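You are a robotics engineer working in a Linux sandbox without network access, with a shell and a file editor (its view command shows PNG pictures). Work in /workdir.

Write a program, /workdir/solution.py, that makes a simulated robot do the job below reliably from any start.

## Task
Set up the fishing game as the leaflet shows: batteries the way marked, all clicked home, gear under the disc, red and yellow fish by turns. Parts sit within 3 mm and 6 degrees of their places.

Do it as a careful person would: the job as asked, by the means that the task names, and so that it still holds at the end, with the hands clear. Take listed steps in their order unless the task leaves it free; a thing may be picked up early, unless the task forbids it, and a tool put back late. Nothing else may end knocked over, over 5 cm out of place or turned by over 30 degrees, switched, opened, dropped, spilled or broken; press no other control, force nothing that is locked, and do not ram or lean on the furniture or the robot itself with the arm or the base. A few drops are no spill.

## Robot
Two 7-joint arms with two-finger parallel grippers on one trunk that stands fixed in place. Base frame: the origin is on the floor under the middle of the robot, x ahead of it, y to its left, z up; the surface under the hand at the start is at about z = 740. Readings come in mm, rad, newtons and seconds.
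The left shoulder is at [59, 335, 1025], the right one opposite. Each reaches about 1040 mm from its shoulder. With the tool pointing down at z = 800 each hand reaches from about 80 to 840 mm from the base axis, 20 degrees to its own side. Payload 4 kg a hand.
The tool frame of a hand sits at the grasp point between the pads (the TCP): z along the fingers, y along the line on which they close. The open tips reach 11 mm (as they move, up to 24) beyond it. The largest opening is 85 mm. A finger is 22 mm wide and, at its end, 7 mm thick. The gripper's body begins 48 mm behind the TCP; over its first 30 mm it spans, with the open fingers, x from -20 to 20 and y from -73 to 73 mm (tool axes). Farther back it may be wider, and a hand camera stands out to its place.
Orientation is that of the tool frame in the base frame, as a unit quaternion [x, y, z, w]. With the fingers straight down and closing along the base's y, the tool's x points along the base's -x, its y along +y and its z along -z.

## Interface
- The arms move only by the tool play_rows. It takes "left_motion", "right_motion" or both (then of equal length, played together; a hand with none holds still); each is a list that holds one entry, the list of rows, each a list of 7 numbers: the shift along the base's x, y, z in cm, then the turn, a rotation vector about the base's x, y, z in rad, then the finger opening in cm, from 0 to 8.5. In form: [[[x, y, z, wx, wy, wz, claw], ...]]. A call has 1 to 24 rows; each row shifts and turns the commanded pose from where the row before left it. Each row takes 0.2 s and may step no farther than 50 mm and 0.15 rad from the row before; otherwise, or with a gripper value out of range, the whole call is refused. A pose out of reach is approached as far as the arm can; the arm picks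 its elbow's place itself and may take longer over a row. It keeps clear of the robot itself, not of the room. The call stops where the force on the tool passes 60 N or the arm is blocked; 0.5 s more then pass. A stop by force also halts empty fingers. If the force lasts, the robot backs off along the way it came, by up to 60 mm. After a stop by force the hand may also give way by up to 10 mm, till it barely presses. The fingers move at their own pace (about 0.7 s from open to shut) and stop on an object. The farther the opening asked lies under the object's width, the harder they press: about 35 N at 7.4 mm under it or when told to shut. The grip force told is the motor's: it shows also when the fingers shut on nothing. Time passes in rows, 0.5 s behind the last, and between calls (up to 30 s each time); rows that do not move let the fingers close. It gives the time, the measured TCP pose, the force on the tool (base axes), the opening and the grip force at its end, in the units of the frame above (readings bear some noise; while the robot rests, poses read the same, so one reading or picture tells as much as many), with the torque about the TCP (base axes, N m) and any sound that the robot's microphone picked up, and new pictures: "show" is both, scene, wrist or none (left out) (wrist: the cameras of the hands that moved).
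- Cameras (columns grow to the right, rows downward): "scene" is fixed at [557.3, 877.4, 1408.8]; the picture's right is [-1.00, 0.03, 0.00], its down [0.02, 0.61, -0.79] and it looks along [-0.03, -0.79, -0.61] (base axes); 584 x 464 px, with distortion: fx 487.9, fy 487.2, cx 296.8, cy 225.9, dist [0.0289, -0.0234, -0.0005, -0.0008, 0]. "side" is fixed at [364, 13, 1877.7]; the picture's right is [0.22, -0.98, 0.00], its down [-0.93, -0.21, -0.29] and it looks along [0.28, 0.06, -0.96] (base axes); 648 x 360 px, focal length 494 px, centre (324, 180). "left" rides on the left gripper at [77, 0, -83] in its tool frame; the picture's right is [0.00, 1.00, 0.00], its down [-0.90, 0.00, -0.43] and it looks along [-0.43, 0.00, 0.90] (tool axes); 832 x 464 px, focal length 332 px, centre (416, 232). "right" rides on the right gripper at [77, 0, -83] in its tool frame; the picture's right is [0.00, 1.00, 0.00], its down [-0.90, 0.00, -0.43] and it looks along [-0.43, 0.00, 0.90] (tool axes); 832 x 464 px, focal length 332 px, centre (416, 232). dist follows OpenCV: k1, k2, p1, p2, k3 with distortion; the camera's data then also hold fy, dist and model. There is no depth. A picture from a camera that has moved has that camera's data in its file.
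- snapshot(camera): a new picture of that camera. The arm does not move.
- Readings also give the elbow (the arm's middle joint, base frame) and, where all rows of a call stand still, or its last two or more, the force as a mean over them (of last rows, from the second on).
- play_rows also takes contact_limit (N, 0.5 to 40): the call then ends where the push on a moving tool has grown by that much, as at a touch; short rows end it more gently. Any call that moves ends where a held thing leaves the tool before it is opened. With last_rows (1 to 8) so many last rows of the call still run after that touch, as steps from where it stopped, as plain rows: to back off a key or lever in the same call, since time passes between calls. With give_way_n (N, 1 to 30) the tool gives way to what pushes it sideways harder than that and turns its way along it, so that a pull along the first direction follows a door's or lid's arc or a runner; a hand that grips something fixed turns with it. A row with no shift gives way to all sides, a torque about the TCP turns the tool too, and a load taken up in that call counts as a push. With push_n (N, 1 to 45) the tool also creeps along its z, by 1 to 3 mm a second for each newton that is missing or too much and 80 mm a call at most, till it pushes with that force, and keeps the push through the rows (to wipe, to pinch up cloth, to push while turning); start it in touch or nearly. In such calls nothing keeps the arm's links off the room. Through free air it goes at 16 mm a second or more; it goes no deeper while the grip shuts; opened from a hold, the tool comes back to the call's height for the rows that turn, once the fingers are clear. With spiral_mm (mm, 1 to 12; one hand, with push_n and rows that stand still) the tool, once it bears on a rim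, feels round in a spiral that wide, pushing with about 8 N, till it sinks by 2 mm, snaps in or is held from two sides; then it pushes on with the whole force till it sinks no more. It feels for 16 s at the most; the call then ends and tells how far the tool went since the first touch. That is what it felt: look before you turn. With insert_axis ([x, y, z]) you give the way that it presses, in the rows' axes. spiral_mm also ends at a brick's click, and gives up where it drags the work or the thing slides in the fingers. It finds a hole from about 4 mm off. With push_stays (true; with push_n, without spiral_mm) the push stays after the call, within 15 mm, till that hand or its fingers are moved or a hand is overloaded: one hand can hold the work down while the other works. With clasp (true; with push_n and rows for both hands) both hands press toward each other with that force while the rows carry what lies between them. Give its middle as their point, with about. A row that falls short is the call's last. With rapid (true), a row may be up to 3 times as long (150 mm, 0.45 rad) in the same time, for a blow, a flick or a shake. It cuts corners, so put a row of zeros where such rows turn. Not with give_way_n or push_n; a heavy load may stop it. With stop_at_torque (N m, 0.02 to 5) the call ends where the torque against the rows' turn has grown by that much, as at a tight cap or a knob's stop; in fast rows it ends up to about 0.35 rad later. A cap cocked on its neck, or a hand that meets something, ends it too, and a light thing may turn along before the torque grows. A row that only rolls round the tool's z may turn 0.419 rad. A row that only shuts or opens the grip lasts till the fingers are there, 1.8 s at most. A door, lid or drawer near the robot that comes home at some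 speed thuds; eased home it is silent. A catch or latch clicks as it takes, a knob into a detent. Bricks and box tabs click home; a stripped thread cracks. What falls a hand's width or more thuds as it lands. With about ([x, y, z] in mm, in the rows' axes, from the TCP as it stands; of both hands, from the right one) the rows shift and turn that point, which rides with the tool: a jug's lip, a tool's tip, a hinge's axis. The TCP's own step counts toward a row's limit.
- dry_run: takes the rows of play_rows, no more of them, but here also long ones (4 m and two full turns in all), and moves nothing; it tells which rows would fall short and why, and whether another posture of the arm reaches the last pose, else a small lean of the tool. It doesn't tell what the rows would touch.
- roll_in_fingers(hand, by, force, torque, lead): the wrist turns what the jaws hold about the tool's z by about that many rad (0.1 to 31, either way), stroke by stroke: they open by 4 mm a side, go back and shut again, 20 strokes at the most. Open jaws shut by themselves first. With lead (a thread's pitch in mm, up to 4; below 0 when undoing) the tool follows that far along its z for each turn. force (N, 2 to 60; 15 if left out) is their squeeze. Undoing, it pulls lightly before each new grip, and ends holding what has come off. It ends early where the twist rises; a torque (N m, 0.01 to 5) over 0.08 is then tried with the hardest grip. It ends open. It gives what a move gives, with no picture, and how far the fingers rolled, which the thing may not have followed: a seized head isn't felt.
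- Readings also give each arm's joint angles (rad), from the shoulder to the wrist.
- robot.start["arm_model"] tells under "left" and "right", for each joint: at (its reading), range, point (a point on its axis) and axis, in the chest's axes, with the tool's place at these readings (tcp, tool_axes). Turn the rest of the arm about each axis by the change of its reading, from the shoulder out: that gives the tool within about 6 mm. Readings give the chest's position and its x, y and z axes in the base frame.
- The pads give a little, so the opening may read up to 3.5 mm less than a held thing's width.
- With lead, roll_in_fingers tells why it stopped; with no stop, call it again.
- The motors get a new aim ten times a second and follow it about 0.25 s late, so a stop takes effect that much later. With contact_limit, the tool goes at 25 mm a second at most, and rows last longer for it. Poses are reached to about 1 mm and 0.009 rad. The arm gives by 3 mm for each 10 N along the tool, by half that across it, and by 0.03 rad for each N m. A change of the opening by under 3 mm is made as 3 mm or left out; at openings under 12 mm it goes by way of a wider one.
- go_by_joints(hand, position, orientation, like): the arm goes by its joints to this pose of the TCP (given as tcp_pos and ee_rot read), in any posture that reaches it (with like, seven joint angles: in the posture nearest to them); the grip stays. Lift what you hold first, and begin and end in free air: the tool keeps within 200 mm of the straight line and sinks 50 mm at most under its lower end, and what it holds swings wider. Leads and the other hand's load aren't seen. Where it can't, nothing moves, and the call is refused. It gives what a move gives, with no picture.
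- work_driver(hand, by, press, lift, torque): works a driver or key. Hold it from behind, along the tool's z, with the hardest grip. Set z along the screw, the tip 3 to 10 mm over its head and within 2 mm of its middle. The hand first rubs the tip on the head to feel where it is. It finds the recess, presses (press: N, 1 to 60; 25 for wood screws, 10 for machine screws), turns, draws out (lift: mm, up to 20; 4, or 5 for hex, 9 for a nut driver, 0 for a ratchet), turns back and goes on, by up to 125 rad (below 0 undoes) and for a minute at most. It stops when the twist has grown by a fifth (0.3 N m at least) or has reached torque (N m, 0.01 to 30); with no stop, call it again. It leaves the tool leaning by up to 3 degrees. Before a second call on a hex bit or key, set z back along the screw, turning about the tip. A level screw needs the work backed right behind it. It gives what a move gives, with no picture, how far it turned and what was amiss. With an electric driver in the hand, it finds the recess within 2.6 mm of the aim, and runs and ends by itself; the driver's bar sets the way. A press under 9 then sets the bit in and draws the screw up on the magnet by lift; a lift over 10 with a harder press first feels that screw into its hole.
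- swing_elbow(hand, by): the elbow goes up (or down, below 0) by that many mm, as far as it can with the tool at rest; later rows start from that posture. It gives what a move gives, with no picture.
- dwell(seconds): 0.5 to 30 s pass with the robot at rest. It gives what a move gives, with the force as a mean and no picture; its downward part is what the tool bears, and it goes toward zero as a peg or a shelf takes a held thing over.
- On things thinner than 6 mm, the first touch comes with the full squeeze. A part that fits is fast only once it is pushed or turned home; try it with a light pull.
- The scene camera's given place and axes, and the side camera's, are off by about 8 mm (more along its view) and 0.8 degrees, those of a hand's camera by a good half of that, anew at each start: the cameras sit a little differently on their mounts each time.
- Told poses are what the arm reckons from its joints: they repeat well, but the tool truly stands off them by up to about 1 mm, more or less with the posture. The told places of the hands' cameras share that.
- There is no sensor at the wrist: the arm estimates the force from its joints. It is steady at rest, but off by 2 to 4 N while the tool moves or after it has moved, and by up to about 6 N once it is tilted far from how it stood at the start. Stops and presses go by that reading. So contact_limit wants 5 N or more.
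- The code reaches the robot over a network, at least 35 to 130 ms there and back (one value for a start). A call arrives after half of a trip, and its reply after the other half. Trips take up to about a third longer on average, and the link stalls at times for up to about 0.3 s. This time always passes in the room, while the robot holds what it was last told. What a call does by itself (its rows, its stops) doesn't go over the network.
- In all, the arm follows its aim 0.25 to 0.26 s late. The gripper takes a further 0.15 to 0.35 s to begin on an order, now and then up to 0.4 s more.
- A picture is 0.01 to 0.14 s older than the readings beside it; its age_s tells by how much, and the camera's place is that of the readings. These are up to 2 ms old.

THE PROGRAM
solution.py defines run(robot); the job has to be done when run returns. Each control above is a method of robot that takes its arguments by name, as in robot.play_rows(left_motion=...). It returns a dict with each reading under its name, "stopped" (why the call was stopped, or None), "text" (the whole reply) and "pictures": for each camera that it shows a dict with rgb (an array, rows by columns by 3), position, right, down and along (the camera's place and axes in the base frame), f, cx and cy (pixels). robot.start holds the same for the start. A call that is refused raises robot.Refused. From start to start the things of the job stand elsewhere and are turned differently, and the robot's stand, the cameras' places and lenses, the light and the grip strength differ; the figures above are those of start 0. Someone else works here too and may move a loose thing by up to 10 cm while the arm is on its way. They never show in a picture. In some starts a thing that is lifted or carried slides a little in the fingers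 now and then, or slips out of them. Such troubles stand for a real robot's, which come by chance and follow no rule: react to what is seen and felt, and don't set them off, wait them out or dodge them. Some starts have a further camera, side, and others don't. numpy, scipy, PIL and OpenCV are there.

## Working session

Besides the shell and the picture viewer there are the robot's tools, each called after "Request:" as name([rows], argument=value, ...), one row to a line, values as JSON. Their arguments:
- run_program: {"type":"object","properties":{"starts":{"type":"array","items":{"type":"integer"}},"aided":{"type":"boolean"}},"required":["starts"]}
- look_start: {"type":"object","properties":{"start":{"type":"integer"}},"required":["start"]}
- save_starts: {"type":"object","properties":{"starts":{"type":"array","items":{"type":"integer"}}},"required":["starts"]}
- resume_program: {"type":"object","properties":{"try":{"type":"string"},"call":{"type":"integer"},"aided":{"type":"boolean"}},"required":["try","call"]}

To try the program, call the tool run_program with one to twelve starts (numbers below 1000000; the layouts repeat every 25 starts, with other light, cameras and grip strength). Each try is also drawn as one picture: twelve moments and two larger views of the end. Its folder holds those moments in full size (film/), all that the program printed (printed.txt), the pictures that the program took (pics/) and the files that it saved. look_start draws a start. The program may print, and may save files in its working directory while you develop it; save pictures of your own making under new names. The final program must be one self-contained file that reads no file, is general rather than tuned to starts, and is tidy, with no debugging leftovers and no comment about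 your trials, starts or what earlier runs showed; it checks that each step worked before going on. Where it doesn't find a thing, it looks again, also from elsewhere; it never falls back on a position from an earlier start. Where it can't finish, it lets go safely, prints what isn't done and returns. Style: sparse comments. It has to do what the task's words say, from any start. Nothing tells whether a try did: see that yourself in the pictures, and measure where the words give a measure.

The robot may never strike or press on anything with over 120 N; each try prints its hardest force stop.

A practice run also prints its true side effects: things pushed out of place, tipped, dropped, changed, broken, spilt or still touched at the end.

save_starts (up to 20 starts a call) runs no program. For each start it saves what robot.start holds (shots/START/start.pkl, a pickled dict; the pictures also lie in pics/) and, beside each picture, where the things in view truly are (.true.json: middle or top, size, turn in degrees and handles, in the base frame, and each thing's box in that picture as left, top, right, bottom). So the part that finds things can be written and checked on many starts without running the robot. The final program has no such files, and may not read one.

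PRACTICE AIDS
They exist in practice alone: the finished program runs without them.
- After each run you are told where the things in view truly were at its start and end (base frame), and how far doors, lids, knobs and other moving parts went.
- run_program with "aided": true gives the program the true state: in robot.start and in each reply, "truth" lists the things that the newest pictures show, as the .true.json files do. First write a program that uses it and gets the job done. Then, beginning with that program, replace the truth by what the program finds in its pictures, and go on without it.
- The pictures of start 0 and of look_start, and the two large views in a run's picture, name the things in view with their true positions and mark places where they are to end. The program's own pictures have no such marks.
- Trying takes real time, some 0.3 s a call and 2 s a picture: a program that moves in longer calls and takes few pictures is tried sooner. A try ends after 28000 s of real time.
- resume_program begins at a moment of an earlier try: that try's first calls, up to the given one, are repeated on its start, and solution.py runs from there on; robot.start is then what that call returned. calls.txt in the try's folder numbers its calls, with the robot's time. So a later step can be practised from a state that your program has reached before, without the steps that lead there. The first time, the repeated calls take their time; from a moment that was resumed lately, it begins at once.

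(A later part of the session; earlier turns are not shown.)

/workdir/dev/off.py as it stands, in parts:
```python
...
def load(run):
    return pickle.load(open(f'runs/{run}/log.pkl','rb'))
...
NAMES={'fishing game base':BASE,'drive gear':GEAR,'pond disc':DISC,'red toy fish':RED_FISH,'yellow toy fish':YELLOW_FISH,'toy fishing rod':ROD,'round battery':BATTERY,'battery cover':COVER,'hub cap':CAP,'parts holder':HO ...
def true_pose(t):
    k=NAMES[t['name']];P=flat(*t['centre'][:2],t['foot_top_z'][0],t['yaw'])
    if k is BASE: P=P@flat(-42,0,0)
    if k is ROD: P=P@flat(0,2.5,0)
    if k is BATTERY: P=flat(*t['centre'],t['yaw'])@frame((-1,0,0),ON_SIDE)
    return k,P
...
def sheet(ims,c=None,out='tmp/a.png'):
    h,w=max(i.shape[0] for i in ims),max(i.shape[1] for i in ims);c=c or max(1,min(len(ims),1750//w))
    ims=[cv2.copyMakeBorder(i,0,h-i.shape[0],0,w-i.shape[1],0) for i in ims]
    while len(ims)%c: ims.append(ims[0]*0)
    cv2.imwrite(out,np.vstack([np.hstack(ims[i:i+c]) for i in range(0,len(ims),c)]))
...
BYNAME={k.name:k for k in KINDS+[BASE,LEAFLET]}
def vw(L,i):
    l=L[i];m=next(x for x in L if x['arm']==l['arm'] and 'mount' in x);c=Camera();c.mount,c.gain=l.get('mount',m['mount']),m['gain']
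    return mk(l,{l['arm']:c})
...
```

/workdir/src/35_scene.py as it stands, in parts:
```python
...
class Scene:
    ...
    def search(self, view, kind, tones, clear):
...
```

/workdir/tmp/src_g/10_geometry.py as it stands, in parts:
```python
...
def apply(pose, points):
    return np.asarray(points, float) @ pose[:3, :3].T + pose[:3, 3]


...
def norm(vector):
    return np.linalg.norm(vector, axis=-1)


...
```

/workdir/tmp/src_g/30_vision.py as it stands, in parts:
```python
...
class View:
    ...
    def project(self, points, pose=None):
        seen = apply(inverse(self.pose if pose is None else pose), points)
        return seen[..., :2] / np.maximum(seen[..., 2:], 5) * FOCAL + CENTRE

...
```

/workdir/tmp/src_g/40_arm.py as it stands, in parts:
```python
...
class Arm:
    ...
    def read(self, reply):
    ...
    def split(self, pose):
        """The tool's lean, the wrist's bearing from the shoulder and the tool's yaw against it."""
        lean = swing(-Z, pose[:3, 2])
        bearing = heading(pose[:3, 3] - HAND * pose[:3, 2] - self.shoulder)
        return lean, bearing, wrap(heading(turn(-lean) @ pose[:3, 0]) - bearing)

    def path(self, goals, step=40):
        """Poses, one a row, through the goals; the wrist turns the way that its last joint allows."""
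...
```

```bash
cd /workdir && cat > dev/spin.py <<'E'
import sys, glob, re, numpy as np
rows = {}
for pat in sys.argv[1:]:
  for f in sorted(glob.glob(f'runs/{pat}/out.txt')):
    held = base = None
    for l in open(f):
        m = re.search(r'held .*yaw (-?\d+) tilt \d+ TRUE .* yaw (-?[\d.]+)', l)
        if m: held = float(m[1]), float(m[2])
        m = re.search(r'lined .* TRUE .* yaw (-?[\d.]+)', l)
        if m: base = float(m[1])
        m = re.search(r'put (.*fish|rod) short .* yaw (-?[\d.]+)', l)
        if m and held and base is not None:
            w = lambda a: (a + 180) % 360 - 180
            rows.setdefault(m[1].split()[-1], []).append((w(held[0] - held[1]), w(float(m[2]) - held[1]), w(float(m[2]) - base), w(held[0] - base), f))
for k, r in rows.items():
    a = np.array([x[:4] for x in r]); aimed = abs(a[:, 3]) < 6
    print(k, len(a), 'aimed', aimed.mean().round(2))
    for n, v in (('est err', a[:, 0]), ('turn after', a[:, 1]), ('final|aimed', a[aimed, 2])):
        print('  ', n, 'mean %.1f' % np.median(v), np.percentile(abs(v), (50, 75, 90, 95, 99)).round(1), '>6:', (abs(v) > 6).mean().round(3))
E
ls runs | cut -c1-3 | uniq -c | tail -14 | tr '\n' ' '; echo; python3 dev/spin.py '02[0-9]*' '030*'; cat src/20_parts.py | sed -n 1,200p
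```

```text
      3 017       3 018       3 019       4 020       4 021      12 022       8 023       8 024      12 025      12 026      12 027       1 028       1 029       1 030 
fish 318 aimed 0.82
   est err mean 0.0 [  2.    6.   71.3  97.6 160.1] >6: 0.242
   turn after mean 0.0 [0.  1.  1.  1.1 2.8] >6: 0.0
   final|aimed mean 0.0 [ 2.   4.   9.9 61.7 94. ] >6: 0.134
rod 101 aimed 0.76
   est err mean 3.0 [  9.  22.  88. 151. 177.] >6: 0.653
   turn after mean 0.0 [0. 1. 1. 1. 4.] >6: 0.0
   final|aimed mean -4.0 [  8.   11.   23.2  50.  110.9] >6: 0.584
# ---------------------------------------------------------------- shapes

WOOD, PALE, BLACK, RED, PINK, YELLOW, GREEN, TEAL, BLUE, HOLE, ANY = (1 << bit for bit in range(11))
UPRIGHT, ON_SIDE, ON_EDGE, UPSIDE_DOWN = (turn(v) for v in (0 * X, 90 * Y, -90 * X, 180 * X))


def paleness(rgb):
    return rgb.min(-1) / (rgb.max(-1) + 1e-3)


def greyness(rgb):
    return np.clip(paleness(rgb), 0.66, 0.8) * 5


def darkness(rgb):
    return -np.log(rgb.mean(-1) + 0.03)


@dataclass(eq=False)
class Kind:
    """Convex pieces with their tones, in the order in which they cover each other from above.

    Patches are pieces that show without a sharp outline. Marks are points at which a cue is
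    high; they tell the turn about z where the outline does not. Grips are (point, closing
    directions or None for any across z, width, how far the tips reach past the point, cost).
    """
    name: str
    count: int
    tone: int
    pieces: list
    rests: tuple = (UPRIGHT,)
    round: bool = True
    period: float = 360
    patches: tuple = ()
    marks: np.ndarray = None
    cue: object = darkness
    grips: tuple = ()

    def __post_init__(self):
        self.skin = np.vstack([points for points, _ in [*self.pieces, *self.patches]])
        self.pieces, self.patches = ([(corners(points), tone) for points, tone in group]
                                     for group in (self.pieces, self.patches))
        self.hull = corners(self.skin)
        self.middle = (self.hull.min(0) + self.hull.max(0)) / 2 * (Z if self.round else 1)
        self.radius = norm(self.hull - self.middle).max()
        self.spins = wrap(np.arange(0, self.period, 1.5 if self.round else 180), self.period)

    def moved(self, start, end):
        return norm(apply(end, self.hull) - apply(start, self.hull)).max()

    def righting(self, axes):
        """The smallest turn that brings these axes to one of the rests."""
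        ups = [turn(Z * yaw) @ rest[2] for rest in self.rests
               for yaw in ([heading(axes[2]) - heading(rest[2])] if self.round else [0, 180])]
        return min((swing(axes @ up, Z) for up in ups), key=norm)

    def resting(self, axes, place, floor):
        """The pose with these axes whose middle is over the place and whose foot is on the floor."""
        x, y = place[:2] - (axes @ self.middle)[:2]
        return frame((x, y, floor - (self.hull @ axes[2]).min()), axes)


def corners(points):
    return points[ConvexHull(points if np.ptp(points[:, 2]) else points[:, :2]).vertices]


def fish(colour, tone, sheen):
    body = lathe([(0, 0), (10.5, 0), (11.1, 4), (11.7, 10), (12, 18),
                  (12, 26), (10.7, 33), (8.5, 38), (7, 40), (0, 40)])
    eyes = [(*polar(11.6, angle + aside), 30.5) for angle in (-125, -55) for aside in range(-15, 16, 5)]
    return Kind(f"{colour} fish", 3, tone, [(body, tone | sheen), (circle(6.6, 39.9), HOLE)], (UPRIGHT, turn(88 * Y)),
                marks=np.array(eyes), cue=paleness,
                grips=[((0, 0, 24), None, 24, 6, 0), ((0, 0, 20), [Z, -Z], 40, 5, 4)])


SOCKETS = [(146, 64), (146, -64)]
TUBES = [(-28, 51), (28, 51)]
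POCKETS = [polar(54, angle) for angle in range(0, 360, 60)]
PLATE = lathe([(0, 8.5), (75, 8.5), (75, 27), (17, 27)])
PLATE[(norm(PLATE[:, None, :2] - POCKETS).min(1) < 13.5) & (PLATE[:, 2] > 12), 2] = 12
REEL = lathe([(0, 2.5), (9, 2.5), (9, 10.5), (0, 10.5)]) @ turn(90 * X).T + 75 * Z
BASE = Kind("base", 1, BLUE, [
    (np.vstack([box(80.3, 171.7, -79.7, 79.7, 14, 19), box(81.2, 170.8, -78.8, 78.8, 20, 20)]), BLUE),
    (lathe([(81.9, 14), (81.9, 46), (80.3, 48), (77, 48)]), BLUE),
    (box(97, 167, -35, 35, 20, 20), ANY),
    *[(box(x, x + 4.3, -31.5, 31.5, 20, 44), ANY) for x in (102, 157.7)],
    *[(box(102, 162, y - 1.5, y + 1.5, 20, 36), ANY) for y in (-30, 0, 30)],
    *[(lathe([(10.9, 20), (10.9, 50), (7, 50)], at), BLUE) for at in SOCKETS],
    (lathe([(11, 20), (11, 32), (5, 32)]), ANY), (circle(11, 32), PALE),
    (lathe([(5, 32), (5, 70), (3.2, 73), (0, 73)]), ANY), (box(55, 61, -3, 3, 20, 31), ANY)],
    round=False, patches=[(box(-98, 182, -95, 95, 0, 14, 3), WOOD), (lathe([(0, 20), (77, 20)]), BLUE),
                          (box(106, 158, -28, 28, 20, 20), PALE)])
HOLDER = Kind("holder", 1, WOOD, [
    (box(-45, 45, -70, 70, 0, 10), WOOD), *[(lathe([(10, 10), (10, 40), (8, 40)], at), ANY) for at in TUBES]],
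    round=False)
LEAFLET = Kind("leaflet", 1, PALE, [(box(0, 300, -212, 212, 0, 2) @ turn(-55 * Y).T, ANY)], round=False)
BATTERY = Kind("battery", 2, RED, [
    (lathe([(0, -24), (12.8, -24), (12.8, 9)]), BLACK), (lathe([(12.8, 9), (12.8, 24), (0, 24)]), RED | PINK)],
    (ON_SIDE, UPRIGHT, UPSIDE_DOWN), grips=[((0, 0, 0), None, 25.6, 4, 0), ((0, 0, 1), [Z, -Z], 50, 6, 3)])
COVER = Kind("cover", 1, YELLOW, [
    (box(-32.8, 32.8, -35, 35, 0, 23), YELLOW | WOOD), (box(-32.8, 32.8, -35, 35, 21, 23), YELLOW),
    (box(-15.5, 15.5, -7, 7, 23, 36), YELLOW)],
    (UPRIGHT, ON_SIDE, ON_EDGE, UPSIDE_DOWN), round=False, period=180,
    grips=[((0, 0, 30), [Y, -Y], 14, 4.5, 0), ((0, 0, 14), [X, -X], 65.6, 8, 2), ((0, 0, 14), [Y, -Y], 70, 8, 2)])
GEAR = Kind("gear", 1, PALE, [
    (lathe([(0, 0), (13.5, 0), (13.5, 11), (0, 11)]), ANY), (circle(12.9, 11), PALE),
    (box(-3.25, 3.25, -3.25, 3.25, 11, 11), HOLE)],
    period=90, marks=box(-2.8, 2.8, -2.8, 2.8, 11, 11, 1), grips=[((0, 0, 7), None, 26.7, 4, 0)])
DISC = Kind("disc", 1, TEAL, [
    (PLATE, TEAL), *[(circle(13, 27, at), HOLE) for at in POCKETS],
    (lathe([(17, 27), (17, 41), (0, 41)]), TEAL), (circle(5.3, 41), HOLE)],
    period=60, marks=np.vstack([circle(11, 27, at, 8) for at in POCKETS]), grips=[((0, 0, 35), None, 34, 5.5, 0)],
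    patches=[(lathe([(75, 0), (75, 8.5)]), GREEN)])
CAP = Kind("hub cap", 1, PINK, [
    (lathe([(0, 0), (14.8, 0), (14.8, 12.5), (7, 15)]), PINK), (lathe([(6.4, 15), (6.4, 17.5), (0, 18)]), YELLOW)],
    (UPRIGHT, ON_SIDE, UPSIDE_DOWN), grips=[((0, 0, 7), None, 29.7, 4, 0), ((0, 0, 11), None, 29.7, 4, 2)])
ROD = Kind("rod", 2, GREEN, [
    (lathe([(0, 0), (5.9, 0), (5.9, 62), (3.35, 66)]), GREEN), (lathe([(3.35, 66), (2.3, 140), (0, 140)]), GREEN),
    (REEL, ANY), (lathe([(3.5, 98), (3.5, 109)], (5, 0)), ANY)],
    (UPRIGHT, ON_EDGE), marks=REEL[::5], cue=greyness,
    grips=[((0, 0, 128), None, 5.4, 14, 0), ((0, 0, 46), None, 11.8, 4, 1.5), ((0, 0, 40), None, 11.8, 2.3, 4),
           ((0, 0, 12), None, 11.8, 4, 4), ((0, 0, 128), None, 5, 3.5, 4)])
RED_FISH, YELLOW_FISH = fish("red", RED, PINK), fish("yellow", YELLOW, GREEN)
FLOORS = [BASE, DISC, HOLDER, COVER]
KINDS = [DISC, HOLDER, COVER, BATTERY, CAP, RED_FISH, YELLOW_FISH, ROD, GEAR]


def tip_reach(width):
    return np.sqrt(57.15 ** 2 - (width / 2 - 5.3) ** 2) - 32.7


def both_sides(pieces):
    return [points * (1, side, 1) for points in pieces for side in (1, -1)]


def pads(width):
    y, z = width / 2, tip_reach(width)
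    return both_sides([np.vstack([box(-11, 11, y, y + 6.1, z - 37.5, z - 3.5, 4),
                                  box(-8.2, 8.2, y, y + 6.1, z, z, 3)])])


@lru_cache(200)
def fingers(width):
    y, z = width / 2, tip_reach(width)
    link = np.vstack([box(-14, 14, y + 14, y + 24, z - 50, z - 48, 7), box(-14, 14, 30, 73, -75, -75, 10)])
    return pads(width) + both_sides([box(-8, 8, y + 5, y + 13, z - 42, z - 7, 4),
                                     box(-12, 12, y, y + 15, z - 70, z - 37, 6), link])


@lru_cache(200)
def hand_hull(width):
    return corners(np.vstack([*fingers(width), WRIST]))


PALM = box(-22, 22, -40, 40, -100, -50, 10)
WRIST = np.vstack([box(-20, 20, -70, 70, -100, -48, 10), box(65, 100, -20, 20, -115, -77, 10),
                   box(-62, -37, -18, 18, -122, -78, 10), box(35, 80, -46, 46, -185, -120, 10),
                   lathe([(38, -85), (38, -135), (46, -140), (46, -355)], step=14)])
```

```bash
cd /workdir && cat > dev/gearyaw.py <<'E'
import sys, glob, re, numpy as np, pickle, os
w = lambda a, p=90: (a + p / 2) % p - p / 2
for pat in sys.argv[1:]:
  out = []
  for f in sorted(glob.glob(f'runs/{pat}/calls.pkl')):
    try: S, C = pickle.load(open(f, 'rb'))
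    except Exception: continue
    seq = []
    for n, k, r in C:
        t = {x['name']: x for x in r.get('truth') or []}
        if 'drive gear' in t and 'fishing game base' in t and abs(t['drive gear']['centre'][2] - 765) < 1.5:
            seq.append(round(w(t['drive gear']['yaw'] - t['fishing game base']['yaw'])))
    if seq: out.append(f"{f.split('/')[1].replace('_start', ':')} {seq[0]}>{seq[-1]}")
  print(' | '.join(out))
E
python3 dev/gearyaw.py '01[5-9]*' '02[0-9]*' '030*'; ls runs/027_start2005/pics | wc -l; cat runs/027_start2005/printed.txt; sed -n '/def spin/,/^    def [a-z_]*(self.*):$/p' src/35_scene.py
```

```text
015:200 -1>-1 | 016:107 1>1 | 016:222 0>0 | 017:302 -2>-1 | 017:305 0>0 | 017:309 0>0 | 018:304 0>0 | 018:311 10>-1 | 018:313 2>2 | 019:325 1>1 | 019:328 1>0 | 019:331 0>0
020:332 0>0 | 020:335 1>1 | 020:342 1>1 | 021:328 0>0 | 021:350 1>0 | 021:361 -2>-2 | 021:367 0>0 | 022:401 4>4 | 022:403 2>2 | 022:405 0>0 | 022:406 0>0 | 022:408 -1>-1 | 022:410 0>0 | 022:413 0>0 | 022:421 0>0 | 022:423 -3>-3 | 023:400 -1>-1 | 023:405 -1>-1 | 023:415 0>0 | 023:418 3>3 | 023:419 -1>-1 | 023:420 0>0 | 023:422 7>7 | 023:424 0>0 | 024:418 -3>-3 | 024:502 -2>-3 | 024:504 0>-1 | 024:506 -1>-1 | 024:507 -5>1 | 024:509 0>0 | 024:511 -1>-1 | 024:516 -1>-1 | 025:600 -1>-1 | 025:601 1>1 | 025:603 -1>-1 | 025:605 0>0 | 025:607 0>0 | 025:608 -3>-3 | 025:610 -1>-1 | 025:613 0>0 | 025:617 0>0 | 025:621 -1>-1 | 025:622 -2>-2 | 025:624 0>0 | 028:2021 0>1
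030:2021 0>0
244
    def spin(self, view, clear):
        """Turns the thing about its z to where its marks have shown best."""
        kind = self.kind
        marks = kind.marks @ turn(kind.spins[:, None] * Z).transpose(0, 2, 1)
        uv = view.project(apply(self.pose, marks))
        cue, seen = kind.cue(sample(view.rgb, uv)), sample(clear.astype(np.float32), uv)
        eye = apply(inverse(self.pose), view.pose[:3, 3]) - kind.marks.mean(0)
        if kind.cue is paleness:
            seen = seen * np.clip(5 * (marks * (1, 1, 0.08) / 12) @ unit(eye) - 0.5, 0, 1)
        if seen.max() > 0.5 and self.pose[2, 2] > 0.8:
            self.votes = self.votes + (seen * (cue - np.median(cue[seen > 0.5]) - 0.1)).sum(1) / norm(eye) ** 3
            best = self.votes.argmax()
            self.place, self.votes = self.place @ flat(0, 0, 0, kind.spins[best]), np.roll(self.votes, -best)


def blobs(mask):
    """Pixel count and middle of each patch, largest first."""
    solid = cv2.morphologyEx(mask.astype(np.uint8), cv2.MORPH_OPEN, np.ones((3, 3), np.uint8))
    _, _, stats, middles = cv2.connectedComponentsWithStats(solid)
    return sorted(zip(stats[1:, cv2.CC_STAT_AREA], middles[1:]), key=lambda blob: -blob[0])[:12]


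def best_pose(view, kind, uv, floor, tones, clear):
    """The resting pose near a pixel that matches the picture best, and its match."""
    def tried(pose, slack, yaw=0):
        pose = turned_about(pose, Z * yaw, apply(pose, kind.middle))
        match, seen, pose = likeness(view, kind, pose, tones, clear, slack * kind.radius + 4)
        return match + 0.15 * (seen - 1), pose

    def best(options, count):
        return sorted(options, key=first, reverse=True)[:count]
    results = []
    for rest in kind.rests:
        place = view.ground(uv, apply(kind.resting(rest, 0 * X, floor), kind.middle)[2])
        sweeps = [range(0, 360, 15), [0], [-10, -5, 0, 5, 10], [-2, 0, 2]]
        if kind.round and abs(rest[2, 2]) > 0.9:
            sweeps = [[0]] * 4
        options = [(0, kind.resting(rest, place, floor))]
        for yaws, slack, count in zip(sweeps, (0.6, 0.2, 0.1, 0.05), (8, 2, 1, 1)):
            options = best([tried(pose, slack, yaw) for _, pose in options for yaw in yaws], count)
        results.append((options[0][0] - 0.06 * (rest is not kind.rests[0]), options[0][1]))
    return best(results, 1)[0]


def spots_in_space(kind, pictures, place):
    """The points near a place at which several pictures show the kind's tone, best first."""
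    grid = np.mgrid[-250:251:5, -250:251:5, 5:100:5].T + np.r_[place[:2], TABLE]
    grid, size = grid.reshape(-1, grid.shape[2], 3), np.median(np.ptp(kind.hull, axis=0))
    shown = np.sort([sample(cv2.GaussianBlur(np.float32((tones & kind.tone > 0) & clear), (0, 0), 0.4 * size),
                            view.project(grid)) for view, tones, clear in pictures], axis=0)
    support = np.sqrt(shown).sum(0) * (shown[-2] > 0.15) * on_table(grid)
    for _ in range(3):
        if support.max() > 0:
            spot = grid.reshape(-1, 3)[support.argmax()]
            support[norm(grid - spot) < kind.radius + 15] = 0
            yield spot


def pose_in_space(kind, pictures, spot, floors):
    """The pose near a spot, at any slant, that matches several pictures best, and its match."""
    def compared(pose, slack):
        return [likeness(view, kind, pose, tones, clear, slack) for view, tones, clear in pictures]

    def judged(pose):
        match, seen = np.array([result[:2] for result in compared(pose, 1)]).T
        return match @ seen / max(seen.sum(), 1.7), pose

    def centred(pose, slack):
        middle = apply(pose, kind.middle)
        stiffness, pull = 0.003 * np.eye(3), 0
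        for (view, _, _), (match, seen, found) in zip(pictures, compared(pose, slack)):
            ray = unit(middle - view.pose[:3, 3])
            across = match ** 2 * seen * (np.eye(3) - np.outer(ray, ray))
            stiffness, pull = stiffness + across, pull + across @ (found - pose)[:3, 3]
        return judged(shifted(pose, np.linalg.solve(stiffness, pull)))

    def sharpened(pose):
        thing = Thing(kind, pose @ flat(0, 0, 0, heading(pose[2]) + 90) if kind is ROD else pose)
        thing.refit([(view, kind.pieces, clear, 1) for view, _, clear in pictures], (6, 6, 6, 8, 8, 8), (6, 4, 3, 2, 2))
        shares = [view.edges(kind.pieces, thing.pose, clear, 1)[3] for view, _, clear in pictures]
        skin = apply(thing.pose, kind.skin)
        unlikely = 3 * floors.sunk(skin) + np.clip(-(floors.overlap(skin, 0) + 3) / 30, 0, 0.25)
        unlikely += np.interp(norm(kind.righting(pose[:3, :3])), (0, 90, 120), (0, 0.15, 1))
        if kind is COVER and pose[2, 2] > 0.5:
            handle = np.mean([view.edges(kind.pieces[2:], thing.pose, clear, 2)[3] for view, _, clear in pictures])
            unlikely += np.interp(handle, (0.08, 0.28), (0.2, -0.2))
        return judged(thing.pose)[0] + np.mean(shares) - unlikely, thing.pose

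    def rested(pose):
        pose = turned_about(pose, kind.righting(pose[:3, :3]), apply(pose, kind.middle))
        return shifted(pose, -floors.gap(apply(pose, kind.skin)) * Z)

    def distinct(options, count):
        kept = []
        for match, pose in sorted(options, key=first, reverse=True):
            if len(kept) < count and all(angle_between(pose[:3, 2], other[:3, 2]) > 25 for _, other in kept):
                kept.append((match, pose))
        return kept
    chance = np.random.default_rng(0)
    slants = [turn(Z * yaw) @ turn(chance.normal(0, 12, 3)) @ rest for rest in kind.rests for yaw in range(0, 360, 10)]
    slants += list(Rotation.random(200, chance).as_matrix())
    options = [centred(frame(spot - axes @ kind.middle, axes), 0.6 * kind.radius + 4) for axes in slants]
    for spread, count in ((14, 10), (9, 8), (5, 6), (3, 5)):
        options = [max([(match, pose)] + [centred(turned_about(pose, lean, apply(pose, kind.middle)), 8)
                                          for lean in chance.normal(0, spread, (16, 3))], key=first)
                   for match, pose in distinct(options, count)]
    flip = turned_about(np.eye(4), 180 * X, Z * (kind.pieces[0][0].min(0) + kind.pieces[0][0].max(0)) / 2)
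    best = max((sharpened(trial) for _, pose in options for trial in (pose, rested(pose))), key=first)
    return judged(max(best, sharpened(best[1] @ flip), sharpened(rested(best[1] @ flip)), key=first)[1])


def rough_base(view, kind, clear):
    spots = [uv for area, uv in blobs(grown((view.tones & BLUE > 0) & clear, 1))[:3]
             if area > 1500 and on_table(view.ground(uv, TABLE))]
    return max((best_pose(view, kind, uv, TABLE, view.tones, clear) for uv in spots), key=first, default=(0, None))


def shows_bore(view, pose):
    bore, face = (sample(view.rgb, view.project(apply(pose, points))).mean()
                  for points in (box(-2, 2, -2, 2, 11, 11), circle(8, 11)))
    return bore < 0.75 * face


def find_leaflet(views):
    """Seen from above, the leaflet's foot is a long pale strip at the same place in all views."""
    x, y = np.mgrid[650:1050:3, -500:500:3]
    grid = np.dstack([x, y, np.full(x.shape, TABLE)])
    total, count = 0.0067, 0.01
    for view in views:
        colours, clear = (sample(image, view.project(grid)) for image in (view.rgb, view.clear.astype(np.float32)))
        total, count = total + clear * np.clip(colours[..., 2] / (colours[..., 0] + 1e-3), 0.66, 0.8), count + clear
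    results = []
    for yaw in range(-20, 21):
        back, side = np.tensordot(turn(-yaw * Z)[:2, :2], np.mgrid[-99:100:3, -240:241:3], 1)
        paper = (back > 0) & (back < 15) & (abs(side) < 210)
        around = (abs(back) < 15) & (abs(side) < 235) & ~paper
        step = cv2.filter2D(total / count, -1, paper / paper.sum() - around / around.sum())
        results.append((step.max(), flat(*grid.reshape(-1, 3)[step.argmax()], yaw)))
    step, pose = max(results, key=first)
    return [Thing(LEAFLET, pose)] if step > 0.035 else []


def calibrate(camera, views, base):
    """Corrects the camera's mount by its views of the base and of the finger pads."""
    mount, edge = camera.mount, np.zeros(SHAPE, bool)
    edge[:335] = True
    sights = [(view, BASE.pieces, ~grown(~view.clear, 25), 1) for view in views]
    sights += [(view, [(corners(pad), HOLE) for pad in pads(view.width)], edge, 1 / len(views)) for view in views]

    def poses_for(change):
        undo = mount @ inverse(mount @ frame(change[:3], turn(change[3:6])))
        moved = base @ flat(change[6], change[7], 0, change[8])
        return ([view.tool @ undo @ inverse(view.tool) @ moved for view in views]
                + [view.tool @ undo for view in views])
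    spread = [6, 6, 6, 0.6, 0.6, 0.6, 30, 30, 10]
    change = fit(sights[:len(views)], poses_for, spread, (30, 30, 20, 12, 6, 3))
    change = fit(sights, poses_for, spread, (8, 4, 2), change)
    shares = np.reshape([view.edges(pieces, pose, clear, 2)[3]
                         for (view, pieces, clear, _), pose in zip(sights, poses_for(change))], (2, -1))
    if shares[0].min() > 0.65 and shares[1].max() > 0.55:
        camera.mount, camera.calibrated = mount @ frame(change[:3], turn(change[3:6])), True


def explain(view, thing, tones, clear):
    """Takes a known thing out of the picture."""
    pieces = thing.kind.pieces + thing.kind.patches
    for tone in {tone for _, tone in pieces}:
        area = grown(view.paint([piece for piece in pieces if piece[1] == tone], thing.pose), 3)
        if thing.kind in FLOORS:
            tones[area] &= ~np.uint16(tone)
        else:
            clear[area] = False


class Scene:
    def __init__(self):
```

```bash
cd /workdir && cat src/35_scene.py | sed -n 1,130p
```

```text
# ---------------------------------------------------------------- the things on the table

def on_table(points):
    x, y = points[..., 0], points[..., 1]
    return (x > 220) & (x < 1060) & (y > -740) & (y < 620)


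class Relief:
    """A height map of some things."""

    def __init__(self, things):
        self.maps = {0: np.full((650, 900), TABLE, np.float32)}
        for thing in things:
            points = apply(thing.pose, thing.kind.skin)
            np.maximum.at(self.maps[0], self.cells(points), points[:, 2].astype(np.float32))
        self.maps[0] = cv2.morphologyEx(self.maps[0], cv2.MORPH_CLOSE, np.ones((3, 3), np.uint8))

    def cells(self, points):
        return tuple(np.clip((points[:, :2] + (0, 900)) // 2, 0, (649, 899)).astype(int).T)

    def heights(self, points, margin=0):
        if margin not in self.maps:
            disc = cv2.getStructuringElement(cv2.MORPH_ELLIPSE, (margin // 2 * 2 + 1,) * 2)
            self.maps[margin] = cv2.dilate(self.maps[0], disc)
        return self.maps[margin][self.cells(points)]

    def gap(self, points):
        """How high the lowest of the points are above what is under them."""
        foot = points[:, 2].min()
        return foot - float(np.median(self.heights(points[points[:, 2] < foot + 1])))

    def sunk(self, points, margin=0):
        """The share of the points that are inside the things."""
        return np.mean(self.heights(points, margin) > points[:, 2] + 3)

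    def overlap(self, points, margin):
        """How far the points must rise to be clear of all that comes within margin of them sideways."""
        return float((self.heights(points, margin) - points[:, 2]).max())


@dataclass(eq=False)
class Thing:
    """A thing with its pose, which is relative to its carrier once it is seated on one."""
    kind: Kind
    place: np.ndarray
    carrier: object = None
    sights: list = field(default_factory=list)
    votes: np.ndarray = 0
    view: View = None
    askew: bool = False
    doubted: bool = False
    fallen: bool = False

    @property
    def pose(self):
        return self.carrier.pose @ self.place if self.carrier else self.place

    @pose.setter
    def pose(self, pose):
        self.place = inverse(self.carrier.pose) @ pose if self.carrier else pose

    @property
    def middle(self):
        return apply(self.pose, self.kind.middle)

    def attach(self, carrier):
        pose, self.carrier = self.pose, carrier
        self.pose, self.sights, self.votes, self.askew = pose, [], self.votes / 5, False

    def refit(self, sights, spread, reaches=(6, 3, 2), axes=UPRIGHT):
        """Fits the pose; spread says how far it may shift along and turn about the axes."""
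        pose, middle = self.pose, self.middle

        def changed(change):
            return nudged(pose, (change.reshape(2, 3) @ axes.T).ravel(), middle)
        change = fit(sights, lambda trial: [changed(trial)] * len(sights), spread, reaches)
        self.pose = changed(change)
        return change

    def spin(self, view, clear):
        """Turns the thing about its z to where its marks have shown best."""
        kind = self.kind
        marks = kind.marks @ turn(kind.spins[:, None] * Z).transpose(0, 2, 1)
        uv = view.project(apply(self.pose, marks))
        cue, seen = kind.cue(sample(view.rgb, uv)), sample(clear.astype(np.float32), uv)
        eye = apply(inverse(self.pose), view.pose[:3, 3]) - kind.marks.mean(0)
        if kind.cue is paleness:
            seen = seen * np.clip(5 * (marks * (1, 1, 0.08) / 12) @ unit(eye) - 0.5, 0, 1)
        if seen.max() > 0.5 and self.pose[2, 2] > 0.8:
            self.votes = self.votes + (seen * (cue - np.median(cue[seen > 0.5]) - 0.1)).sum(1) / norm(eye) ** 3
            best = self.votes.argmax()
            self.place, self.votes = self.place @ flat(0, 0, 0, kind.spins[best]), np.roll(self.votes, -best)


def blobs(mask):
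    """Pixel count and middle of each patch, largest first."""
    solid = cv2.morphologyEx(mask.astype(np.uint8), cv2.MORPH_OPEN, np.ones((3, 3), np.uint8))
    _, _, stats, middles = cv2.connectedComponentsWithStats(solid)
    return sorted(zip(stats[1:, cv2.CC_STAT_AREA], middles[1:]), key=lambda blob: -blob[0])[:12]


def best_pose(view, kind, uv, floor, tones, clear):
    """The resting pose near a pixel that matches the picture best, and its match."""
    def tried(pose, slack, yaw=0):
        pose = turned_about(pose, Z * yaw, apply(pose, kind.middle))
        match, seen, pose = likeness(view, kind, pose, tones, clear, slack * kind.radius + 4)
        return match + 0.15 * (seen - 1), pose

    def best(options, count):
        return sorted(options, key=first, reverse=True)[:count]
    results = []
    for rest in kind.rests:
        place = view.ground(uv, apply(kind.resting(rest, 0 * X, floor), kind.middle)[2])
        sweeps = [range(0, 360, 15), [0], [-10, -5, 0, 5, 10], [-2, 0, 2]]
        if kind.round and abs(rest[2, 2]) > 0.9:
            sweeps = [[0]] * 4
        options = [(0, kind.resting(rest, place, floor))]
        for yaws, slack, count in zip(sweeps, (0.6, 0.2, 0.1, 0.05), (8, 2, 1, 1)):
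            options = best([tried(pose, slack, yaw) for _, pose in options for yaw in yaws], count)
        results.append((options[0][0] - 0.06 * (rest is not kind.rests[0]), options[0][1]))
    return best(results, 1)[0]


def spots_in_space(kind, pictures, place):
    """The points near a place at which several pictures show the kind's tone, best first."""
    grid = np.mgrid[-250:251:5, -250:251:5, 5:100:5].T + np.r_[place[:2], TABLE]
    grid, size = grid.reshape(-1, grid.shape[2], 3), np.median(np.ptp(kind.hull, axis=0))
    shown = np.sort([sample(cv2.GaussianBlur(np.float32((tones & kind.tone > 0) & clear), (0, 0), 0.4 * size),
                            view.project(grid)) for view, tones, clear in pictures], axis=0)
    support = np.sqrt(shown).sum(0) * (shown[-2] > 0.15) * on_table(grid)
```

```bash
cd /workdir && grep -n -B12 'put gear' runs/023_start422/out.txt | cut -c1-190 | grep -v 'plan\|scene'; cat dev/off.py; cat dev/zoom.py; cat src/30_vision.py
```

```text
41-194s p30 c71  put cover short 0.9 TRUE d[ 0.5 -0.2 -1.1] yaw 174.0 tilt 0
42-194s p30 c71  in_place True cover [1, 0]
43-199s p30 c73    TEXT heard: snap
44-201s p31 c75  press True short -0.2 TRUE d[ 0.3  0.  -0.1] yaw 174.0 tilt 0
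45-201s p31 c75 DONE cover cpu 4
48-217s p34 c81    held [ 442.2 -263.4  740. ] yaw 1 tilt 0 TRUE d[-0.8 -0.4 -0.5] yaw 92.0 tilt 0
49-218s p34 c82  took w 26.8
50-222s p35 c83    held [559.5 -16.4 809. ] yaw -6 tilt 0 TRUE d[-0.5 -0.5 -0.5] yaw 91.0 tilt 0
51-226s p36 c85    held [559.  -17.1 784. ] yaw -6 tilt 0 TRUE d[-1.  -0.1 -0.5] yaw 91.0 tilt 0
52-226s p36 c85   lined 0.2 [179.0, 0.98] [617.  -23.4 739.4] yaw 174 tilt 0 TRUE d[-0.7 -0.8 -0.1] yaw 174.0 tilt 0
53:235s p37 c90  put gear short 0.4 TRUE d[-0.5  0.1  0.1] yaw 91.0 tilt 0
import sys,pickle,glob,time
sys.path.insert(0,'.')
for f in sorted(glob.glob('src/*.py')): exec(compile(open(f).read(),f,'exec'))
np.set_printoptions(precision=2,suppress=True,linewidth=200)
PAL=np.array([[90,90,90],[40,90,150],[255,255,255],[0,0,0],[0,0,255],[200,100,255],[0,230,255],[0,200,0],[200,200,0],[255,60,0],[128,0,128],[160,160,160]],np.uint8)
def load(run):
    return pickle.load(open(f'runs/{run}/log.pkl','rb'))
def mk(l,cams):
    rgb=cv2.imdecode(l['png'],1);v=View(cams[l['arm']],rgb,l['tool'],l['w']);v.raw=rgb;v.l=l;return v
NAMES={'fishing game base':BASE,'drive gear':GEAR,'pond disc':DISC,'red toy fish':RED_FISH,'yellow toy fish':YELLOW_FISH,'toy fishing rod':ROD,'round battery':BATTERY,'battery cover':COVER,'hub cap':CAP,'parts holder':HOLDER}
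def true_pose(t):
    k=NAMES[t['name']];P=flat(*t['centre'][:2],t['foot_top_z'][0],t['yaw'])
    if k is BASE: P=P@flat(-42,0,0)
    if k is ROD: P=P@flat(0,2.5,0)
    if k is BATTERY: P=flat(*t['centre'],t['yaw'])@frame((-1,0,0),ON_SIDE)
    return k,P
def overlay(v,items,sc=2,crop=None,reach=3):
    im=cv2.resize(v.raw,None,fx=sc,fy=sc,interpolation=cv2.INTER_CUBIC)[...,::-1].copy()
    for pieces,pose,*c in items:
        clear=c[0] if c else v.clear
        for p,t in pieces:
            if t==ANY: cv2.polylines(im,[cv2.convexHull(np.round(np.clip((v.project(apply(pose,p))+.5)*sc-.5,-9000,9000)).astype(np.int32))],True,(255,0,255),1)
        for uv,col in((v.outline(pieces,pose,clear)[1],(0,255,0)),(v.edges(pieces,pose,clear,reach)[1],(255,255,255))):
            for p in np.round((uv+.5)*sc-.5).astype(int):
                if 0<=p[0]<im.shape[1] and 0<=p[1]<im.shape[0]: im[p[1],p[0]]=col
    if crop is not None: im=cv2.getRectSubPix(im,(int(crop[2]*sc),int(crop[3]*sc)),(float(crop[0]*sc),float(crop[1]*sc)))
    return im
def sheet(ims,c=None,out='tmp/a.png'):
    h,w=max(i.shape[0] for i in ims),max(i.shape[1] for i in ims);c=c or max(1,min(len(ims),1750//w))
    ims=[cv2.copyMakeBorder(i,0,h-i.shape[0],0,w-i.shape[1],0) for i in ims]
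    while len(ims)%c: ims.append(ims[0]*0)
    cv2.imwrite(out,np.vstack([np.hstack(ims[i:i+c]) for i in range(0,len(ims),c)]))
def cams_for(s):
    cams={}
    for n,(m,g) in pickle.load(open('tmp/cams.pkl','rb'))[s].items(): cams[n]=Camera();cams[n].mount=m
    return cams
def err(th,truth):
    c=[true_pose(t)[1] for t in truth if NAMES.get(t['name']) is th.kind]
    if not c: return None
    P=min(c,key=lambda P:norm(apply(P,th.kind.middle)-th.middle))
    return th.middle-apply(P,th.kind.middle),angle_between(P[:3,2],th.pose[:3,2]),wrap(angle_about(P[:3,0],th.pose[:3,0],P[:3,2]),th.kind.period)
BYNAME={k.name:k for k in KINDS+[BASE,LEAFLET]}
def vw(L,i):
    l=L[i];m=next(x for x in L if x['arm']==l['arm'] and 'mount' in x);c=Camera();c.mount,c.gain=l.get('mount',m['mount']),m['gain']
    return mk(l,{l['arm']:c})
def tone_im(v):
    im=np.full(SHAPE+(3,),90,np.uint8)
    for b in range(9): im[v.tones>>b&1>0]=PAL[b+1]
    im[(v.tones&RED>0)&(v.tones&PINK>0)]=(255,0,255);im[~v.clear]//=2;return im
def scene_of(l):
    sc=Scene();base=dict(l['things'])['base'];sc.base.pose=base;sc.things.append(sc.base)
    for n,P in sorted(l['things'],key=lambda x:x[0]!='disc'):
        if n=='base': continue
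        th=Thing(BYNAME[n],P);sc.things.append(th);q=apply(inverse(base),th.middle)
        if th.kind.grips and -80<q[0]<175 and abs(q[1])<85 and 20<q[2]<(95 if n in('rod','hub cap') else 60):
            th.attach(sc.of(DISC)[0] if 'fish' in n else sc.base);sc.seated.append(th)
    return sc
# zoom.py run x,y,z half idx... : raw + tone crops round a point
exec(open('dev/off.py').read())
L=load(sys.argv[1]);p=np.array(sys.argv[2].split(','),float);h=int(sys.argv[3]);a=[];b=[]
for i in sys.argv[4:]:
    v=vw(L,int(i));c=tuple(map(float,v.project(p)))
    for o,im in((a,v.raw[...,::-1].copy()),(b,tone_im(v))): o.append(cv2.resize(cv2.getRectSubPix(im,(2*h,2*h),c),(240,240),interpolation=cv2.INTER_CUBIC))
sheet(a+b,len(a))
# ---------------------------------------------------------------- pictures

FOCAL, CENTRE, SHAPE = 331.5, np.array([415.5, 231.5]), (464, 832)
TABLE_COLOUR = 0.55 * np.array([1.14, 1, 0.76], np.float32)


def sample(image, uv):
    spots = uv.reshape(len(uv), -1, 2).astype(np.float32)
    return cv2.remap(image, spots, None, cv2.INTER_LINEAR).reshape(uv.shape[:-1] + image.shape[2:])


def grown(mask, pixels):
    return cv2.dilate(np.uint8(mask > 0), np.ones((2 * pixels + 1,) * 2, np.uint8)) > 0


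def fill(canvas, uv, value):
    hull = cv2.convexHull(np.round(16 * np.clip(uv, -9000, 9000)).astype(np.int32))
    cv2.fillConvexPoly(canvas, hull, int(value), shift=4)


def balanced(rgb):
    """Evens out the drift of the table's tint across a picture, and the picture's brightness."""
    shade = np.log(cv2.resize(rgb, None, fx=1 / 8, fy=1 / 8, interpolation=cv2.INTER_AREA) / TABLE_COLOUR)
    tint = shade - shade[..., 1:2]
    table = (shade[..., 1] > -0.9) & (abs(tint @ (1, 0, 0.3)) < 0.05) & (abs(tint[..., 2] + 0.02) < 0.11)
    mean = cv2.GaussianBlur(np.dstack([tint * table[..., None], table]), (0, 0), 7)
    level = shade[..., 1][table].sum() / (table.sum() + 300)
    return rgb * cv2.resize(np.exp(-mean[..., :3] / (mean[..., 3:] + 0.05) - float(level)), SHAPE[::-1])


class Camera:
    def __init__(self):
        self.mount = frame((76.9, 0, -83), turn(-25.49 * Y) @ turn(90 * Z))
        self.gain, self.calibrated = None, False


class View:
    """A hand camera's picture. What is derived from it is kept for the latest few only."""

    def __init__(self, camera, raw, tool, width):
        self.camera, self.raw, self.tool, self.width = camera, raw, tool, width
        self.clear = ~grown(self.paint([(points, ANY) for points in fingers(width) + [PALM]], tool), 2)
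        if camera.gain is None:
            uv = self.project(box(280, 800, -550, 450, TABLE, TABLE, 10))
            colours = sample(raw + np.float32(0.5), uv[sample(self.clear.astype(np.float32), uv) == 1])
            tints = np.log(colours / colours[:, 1:2])
            typical = colours[norm(tints - np.median(tints, 0)) < 0.12]
            camera.gain = TABLE_COLOUR / typical.mean(0)

    @property
    @lru_cache(3)
    def depth(self):
        """Depth pictures by thing."""
        return {}

    @property
    @lru_cache(4)
    def rgb(self):
        return balanced((self.raw + np.float32(0.5)) * self.camera.gain)

    @property
    @lru_cache(8)
    def tones(self):
        hue, vivid, value = cv2.split(cv2.cvtColor(cv2.GaussianBlur(self.rgb, (0, 0), 0.7), cv2.COLOR_RGB2HSV))
        hue, bright = (hue + 90) % 360 - 90, value > 0.6

        def band(low, high, least):
            return (hue > low) & (hue <= high) & (vivid > least)
        rules = {RED: band(-3, 18, 0.55), PINK: band(-40, 0, 0.3) | band(0, 10, 0.3) & (vivid < 0.6),
                 YELLOW: band(38, 68, 0.63) | band(50, 68, 0.42) | (band(40, 68, 0.52) | band(45, 68, 0.4)) & bright,
                 GREEN: band(68, 150, 0.33), TEAL: band(150, 201, 0.2), BLUE: band(201, 245, 0.33),
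                 BLACK: (value < 0.5) & (vivid < np.interp(value, (0.2, 0.3, 0.4), (0.42, 0.33, 0.24))),
                 PALE: (value > 0.25) & (vivid < 0.24), WOOD: band(18, 35, 0.39)}
        return sum(np.uint16(tone) * rule for tone, rule in rules.items())

    @property
    def pose(self):
        return self.tool @ self.camera.mount

    def project(self, points, pose=None):
        seen = apply(inverse(self.pose if pose is None else pose), points)
        return seen[..., :2] / np.maximum(seen[..., 2:], 5) * FOCAL + CENTRE

    def rays(self, uv):
        rays = (np.asarray(uv) - CENTRE) / FOCAL @ self.pose[:3, :2].T + self.pose[:3, 2]
        return rays / norm(rays)[..., None]

    def ground(self, uv, z):
        """Where the rays of these pixels meet the height z."""
        rays = self.rays(uv)
        return self.pose[:3, 3] + rays * (z - self.pose[2, 3]) / np.minimum(rays[..., 2:], -0.01)

    def paint(self, pieces, pose, corner=(0, 0), scale=1, shape=SHAPE):
        canvas = np.zeros(shape, np.uint16)
        from_below = (self.pose[:3, 3] - pose[:3, 3]) @ pose[:3, 2] < 0
        for points, tone in pieces[::-1 if from_below else 1]:
            fill(canvas, (self.project(apply(pose, points)) - corner) * scale, tone)
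        return canvas

    def depths(self, points):
        """A coarse depth picture of the points."""
        depth = np.full(np.floor_divide(SHAPE, 4), 9999, np.float32)
        cells = (self.project(points) // 4).astype(int)[:, ::-1]
        inside = ((cells >= 0) & (cells < depth.shape)).all(1)
        np.minimum.at(depth, tuple(cells[inside].T), norm(points[inside] - self.pose[:3, 3]).astype(np.float32))
        return cv2.erode(depth, np.ones((3, 3), np.uint8))

    def grain(self):
        """The direction of the picture's edges as a doubled angle, so that their brighter side does not count."""
        shade = np.log(cv2.GaussianBlur(self.rgb, (0, 0), 0.8) + 0.06)
        squares = (cv2.Sobel(shade, -1, 1, 0) + 1j * cv2.Sobel(shade, -1, 0, 1)) ** 2
        grain = self.clear * squares.sum(2) / (abs(squares).sum(2) + 0.5)
        return np.dstack([grain.real, grain.imag])

    def outline(self, pieces, pose, clear):
        """Points of the pieces that lie on a visible edge, with their pixels, normals and tones."""
        found = []
        for points, tone in pieces:
            if tone == ANY:
                continue
            uv = self.project(apply(pose, points))
            order = cv2.convexHull(uv.astype(np.float32), returnPoints=False)[:, 0]
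            order = np.r_[order, order[0]]
            sides = np.diff(uv[order], axis=0)
            lengths = np.r_[0, np.cumsum(norm(sides))]
            along = np.arange(1, lengths[-1], np.clip(lengths[-1] / 150, 1.5, 20))
            side = sides[np.searchsorted(lengths, along) - 1]
            spots = np.column_stack([np.interp(along, lengths, values) for values in points[order].T])
            found.append(np.c_[spots, side[:, ::-1] * (1, -1) / norm(side)[:, None], np.full(len(side), tone)])
        points, normals, tones = np.split(np.vstack(found), [3, 5], axis=1)
        uv = self.project(apply(pose, points))
        across = np.round(uv[:, None] + normals[:, None] * np.array([-1.5, 2, 4])[:, None])
        same = sample(self.paint(pieces, pose), across) == tones
        keep = (same == (True, False, False)).all(1) & sample(clear.astype(np.uint8), across).all(1)
        return points[keep], uv[keep], normals[keep], tones[keep].astype(int)

    def edges(self, pieces, pose, clear, reach):
        """The outline's points that have an edge within reach, those edges, and their share."""
        points, uv, normals, tones = self.outline(pieces, pose, clear)
        if not len(points):
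            return points, uv, normals, 0

        def across(steps):
            return uv[:, None] + normals[:, None] * steps[:, None]
        steps = np.arange(-reach - 3, reach + 3.1, 0.5)
        shades = np.log(sample(self.rgb, across(steps)) + 0.06)
        own = np.where(tones == HOLE, -4 * shades.mean(2), sample(self.tones, np.round(across(steps))) & tones > 0)
        drop = cv2.filter2D(own, -1, -np.sign(np.arange(-6.0, 7))[None] / 6)
        drop /= np.maximum(drop.max(1, keepdims=True), 1)
        sharp = norm(cv2.filter2D(shades, -1, np.array([[-1, -2, -2, 0, 2, 2, 1]]) / 5))
        hidden = cv2.dilate(1 - sample(clear.astype(np.uint8), np.round(across(steps))), np.ones((1, 9), np.uint8))
        peaks = (sharp == cv2.dilate(sharp, np.ones((1, 7), np.uint8))) & (hidden == 0)
        scores = (peaks * np.minimum(sharp / 0.15, 1) * (0.4 + 0.6 * drop))[:, 6:-6]
        rows, shifts = np.arange(len(uv)), np.mgrid[-reach:reach + 1, -reach:reach + 1].reshape(2, -1)
        moves = normals @ shifts[:, norm(shifts.T) <= reach]
        support = cv2.GaussianBlur(scores, (9, 1), 1.6)[rows[:, None], np.round(2 * (moves + reach)).astype(int)]
        agreed = moves[:, np.argmax(support.sum(0) * (1 - abs(moves).max(0) / (5 * reach))), None]
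        best = np.argmax(scores ** 2 / (1 + ((steps[6:-6] - agreed) / (0.2 * reach + 0.5)) ** 2), 1)
        found = scores[rows, best] > 0.25
        before, at, after = (sharp[rows, best + k] for k in (5, 6, 7))
        uv = uv + normals * (steps[6 + best] + (after - before) / (8 * at - 4 * (after + before) + 1e-6))[:, None]
        return points[found], uv[found], normals[found], np.clip(2 * scores[rows, best] - 0.5, 0, 1).mean()


def fit(sights, poses_for, spread, reaches, start=0):
    """The changes, each within about its spread, that lay outlines on the pictures' edges.

    Sights are (view, pieces, clear pixels, weight); poses_for(changes) gives a pose for each.
    """
    spread = np.asarray(spread, float)
    change = np.zeros(len(spread)) + start
    for reach in reaches:
        edges = [view.edges(pieces, pose, clear, reach)
                 for (view, pieces, clear, _), pose in zip(sights, poses_for(change))]
        trust = np.concatenate([np.full(len(found[0]), 75 * sight[3] / max(len(found[0]), 30))
                                for sight, found in zip(sights, edges)])

        def gaps(trial):
            return np.concatenate([((sight[0].project(apply(pose, points)) - uv) * normals).sum(1)
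                                   for sight, pose, (points, uv, normals, _) in zip(sights, poses_for(trial), edges)])
        gap = gaps(change)
        slopes = np.column_stack([(gaps(change + step) - gap) / 0.01 for step in 0.01 * np.eye(len(spread))])
        step = np.zeros(len(spread))
        for softness in (2, 3, 5, 5):
            weighted = slopes.T * trust / (1 + ((gap + slopes @ step) * softness / reach) ** 2)
            step = -np.linalg.solve(weighted @ slopes + np.diag(spread ** -2), weighted @ gap + change / spread ** 2)
        change += step
    return change


def slid(kind, hold, before, now):
    """The pose in the hand of a part that had the pose hold in an earlier picture."""
    pose, old, new = before.tool @ hold, before.grain(), now.grain()
    rows, columns = np.nonzero(grown(before.paint(kind.pieces, pose), 2) & (norm(old) > 0.3))
    ranges = before.depths(apply(pose, kind.skin))[rows // 4, columns // 4]
    keep = np.flatnonzero(ranges < 9999)[::len(rows) // 800 + 1]
    if len(keep) < 30:
        return hold
    points = before.pose[:3, 3] + before.rays(np.c_[columns, rows][keep]) * ranges[keep, None]
    points, old = apply(inverse(pose), points), old[rows[keep], columns[keep]]

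    def scored(down, drop, tilt):
        moved = nudged(hold, np.r_[drop * down, tilt * Y], (tip_reach(now.width) - 6) * Z)
        there = sample(new, now.project(apply(now.tool @ moved, points)))
        match = (old * there).sum() / np.sqrt((old ** 2).sum() * (there ** 2).sum() + 1)
        return match - 0.06 * bool(drop) - 0.11 * bool(tilt), moved
    downs = [unit(-view.tool[2, :3] * (1, 0, 1)) for view in (before, now)]
    return max((scored(down, drop, tilt) for down in downs
                for drop in spaced(-6, 15, 0.5) for tilt in spaced(-12, 12, 1)), key=first)[1]


def likeness(view, kind, pose, tones, clear, slack=0.0):
    """How well the picture shows the kind within slack mm of the pose: the match, the part in sight, the pose."""
    middle = apply(pose, kind.middle)
    uv = view.project(apply(pose, kind.hull))
    low, high = np.maximum(uv.min(0), -300), np.minimum(uv.max(0), np.add(SHAPE[::-1], 300))
    if (high - low < 4).any():
        return 0, 0, pose
    scale = min(1, (120 if kind.radius > 45 else 40) / np.sqrt(np.prod(high - low)))
    play = int(np.ceil(slack * scale * FOCAL / norm(middle - view.pose[:3, 3])))
    rim = 10 if kind.radius > 100 else 3
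    corner, size = np.floor(low) - rim / scale, ((high - low) * scale).astype(int) + 2 * rim + 2
    model = view.paint(kind.pieces, pose, corner, scale, size[::-1])
    shrink = np.c_[scale * np.eye(2), play - scale * corner]
    tones, clear = (cv2.warpAffine(image.astype(np.uint16), shrink, size + 2 * play, flags=cv2.INTER_NEAREST)
                    for image in (tones, clear))

    def overlap(image, stencil):
        return cv2.matchTemplate((image * clear).astype(np.float32), stencil.astype(np.float32), cv2.TM_CCORR)
    own = {tone for _, tone in kind.pieces if tone < HOLE}
    body = (model > 0) & (model < HOLE)
    in_sight = overlap(1, body)
    spill = overlap(tones & int(np.bitwise_or.reduce([*own])) > 0, grown(model, rim) & (model == 0))
    hits = sum(overlap(tones & tone > 0, model == tone) for tone in own)
    match = hits / (np.maximum(in_sight, 0.3 * body.sum()) + spill + 1)
    row, column = np.unravel_index(match.argmax(), match.shape)
    place = view.ground(view.project(middle) + (np.array([column, row]) - play) / scale, middle[2])
    return match[row, column], in_sight[row, column] / (body.sum() + 1), shifted(pose, place - middle)
```

```bash
cd /workdir && export OMP_NUM_THREADS=1 && cat > dev/collect.py <<'E'
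# collects views round each put of gear / fish / rod, and the last views
exec(open('dev/off.py').read())
import re, os
D = []
for f in sorted(glob.glob('runs/02[2-58]*/out.txt')):
    run = f.split('/')[1]
    if not os.path.exists(f'runs/{run}/log.pkl'): continue
    try: L = load(run)
    except Exception: continue
    took = None
    def item(i):
        l = dict(L[i]); m = next(x for x in L if x['arm'] == l['arm'] and 'mount' in x)
        l['mount'], l['gain'] = l.get('mount', m['mount']), m['gain']; return l
    for line in open(f):
        m = re.match(r'\d+s p(\d+) c\d+\s+took', line)
        if m: took = int(m[1])
        m = re.match(r'\d+s p(\d+) c\d+\s+put (gear|red fish|yellow fish|rod) ', line)
        if m: D.append((run, m[2], [item(i) for i in (took - 2, took - 1, took, int(m[1]) - 1, int(m[1]))]))
    D.append((run, 'end', [item(-2), item(-1)]))
pickle.dump(D, open('tmp/puts.pkl', 'wb')); print(len(D))
E
python3 dev/collect.py; ls -la tmp/puts.pkl
cat > tmp/g1.py <<'E'
exec(open('dev/off.py').read())
D = pickle.load(open('tmp/puts.pkl', 'rb'))
ims = []
name = sys.argv[1]
for run, k, ls in [d for d in D if d[1] == name][int(sys.argv[2])::int(sys.argv[3])][:5]:
    for l in ls:
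        v = vw([l], 0)
        c = [true_pose(t)[1] for t in l['truth'] if NAMES.get(t['name']) is BYNAME[k]]
        P = min(c, key=lambda P: norm(P[:2, 3] - l['tool'][:2, 3]))
        uv = v.project(apply(P, BYNAME[k].middle)); h = int(sys.argv[4])
        ims.append(cv2.resize(cv2.getRectSubPix(v.raw[..., ::-1].copy(), (2 * h, 2 * h), tuple(map(float, uv))), (250, 250), interpolation=cv2.INTER_CUBIC))
sheet(ims, 5)
E
python3 tmp/g1.py gear 0 7 55
```

```text
416
-rw-r--r-- 1 agent agent 924584456 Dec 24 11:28 tmp/puts.pkl
```

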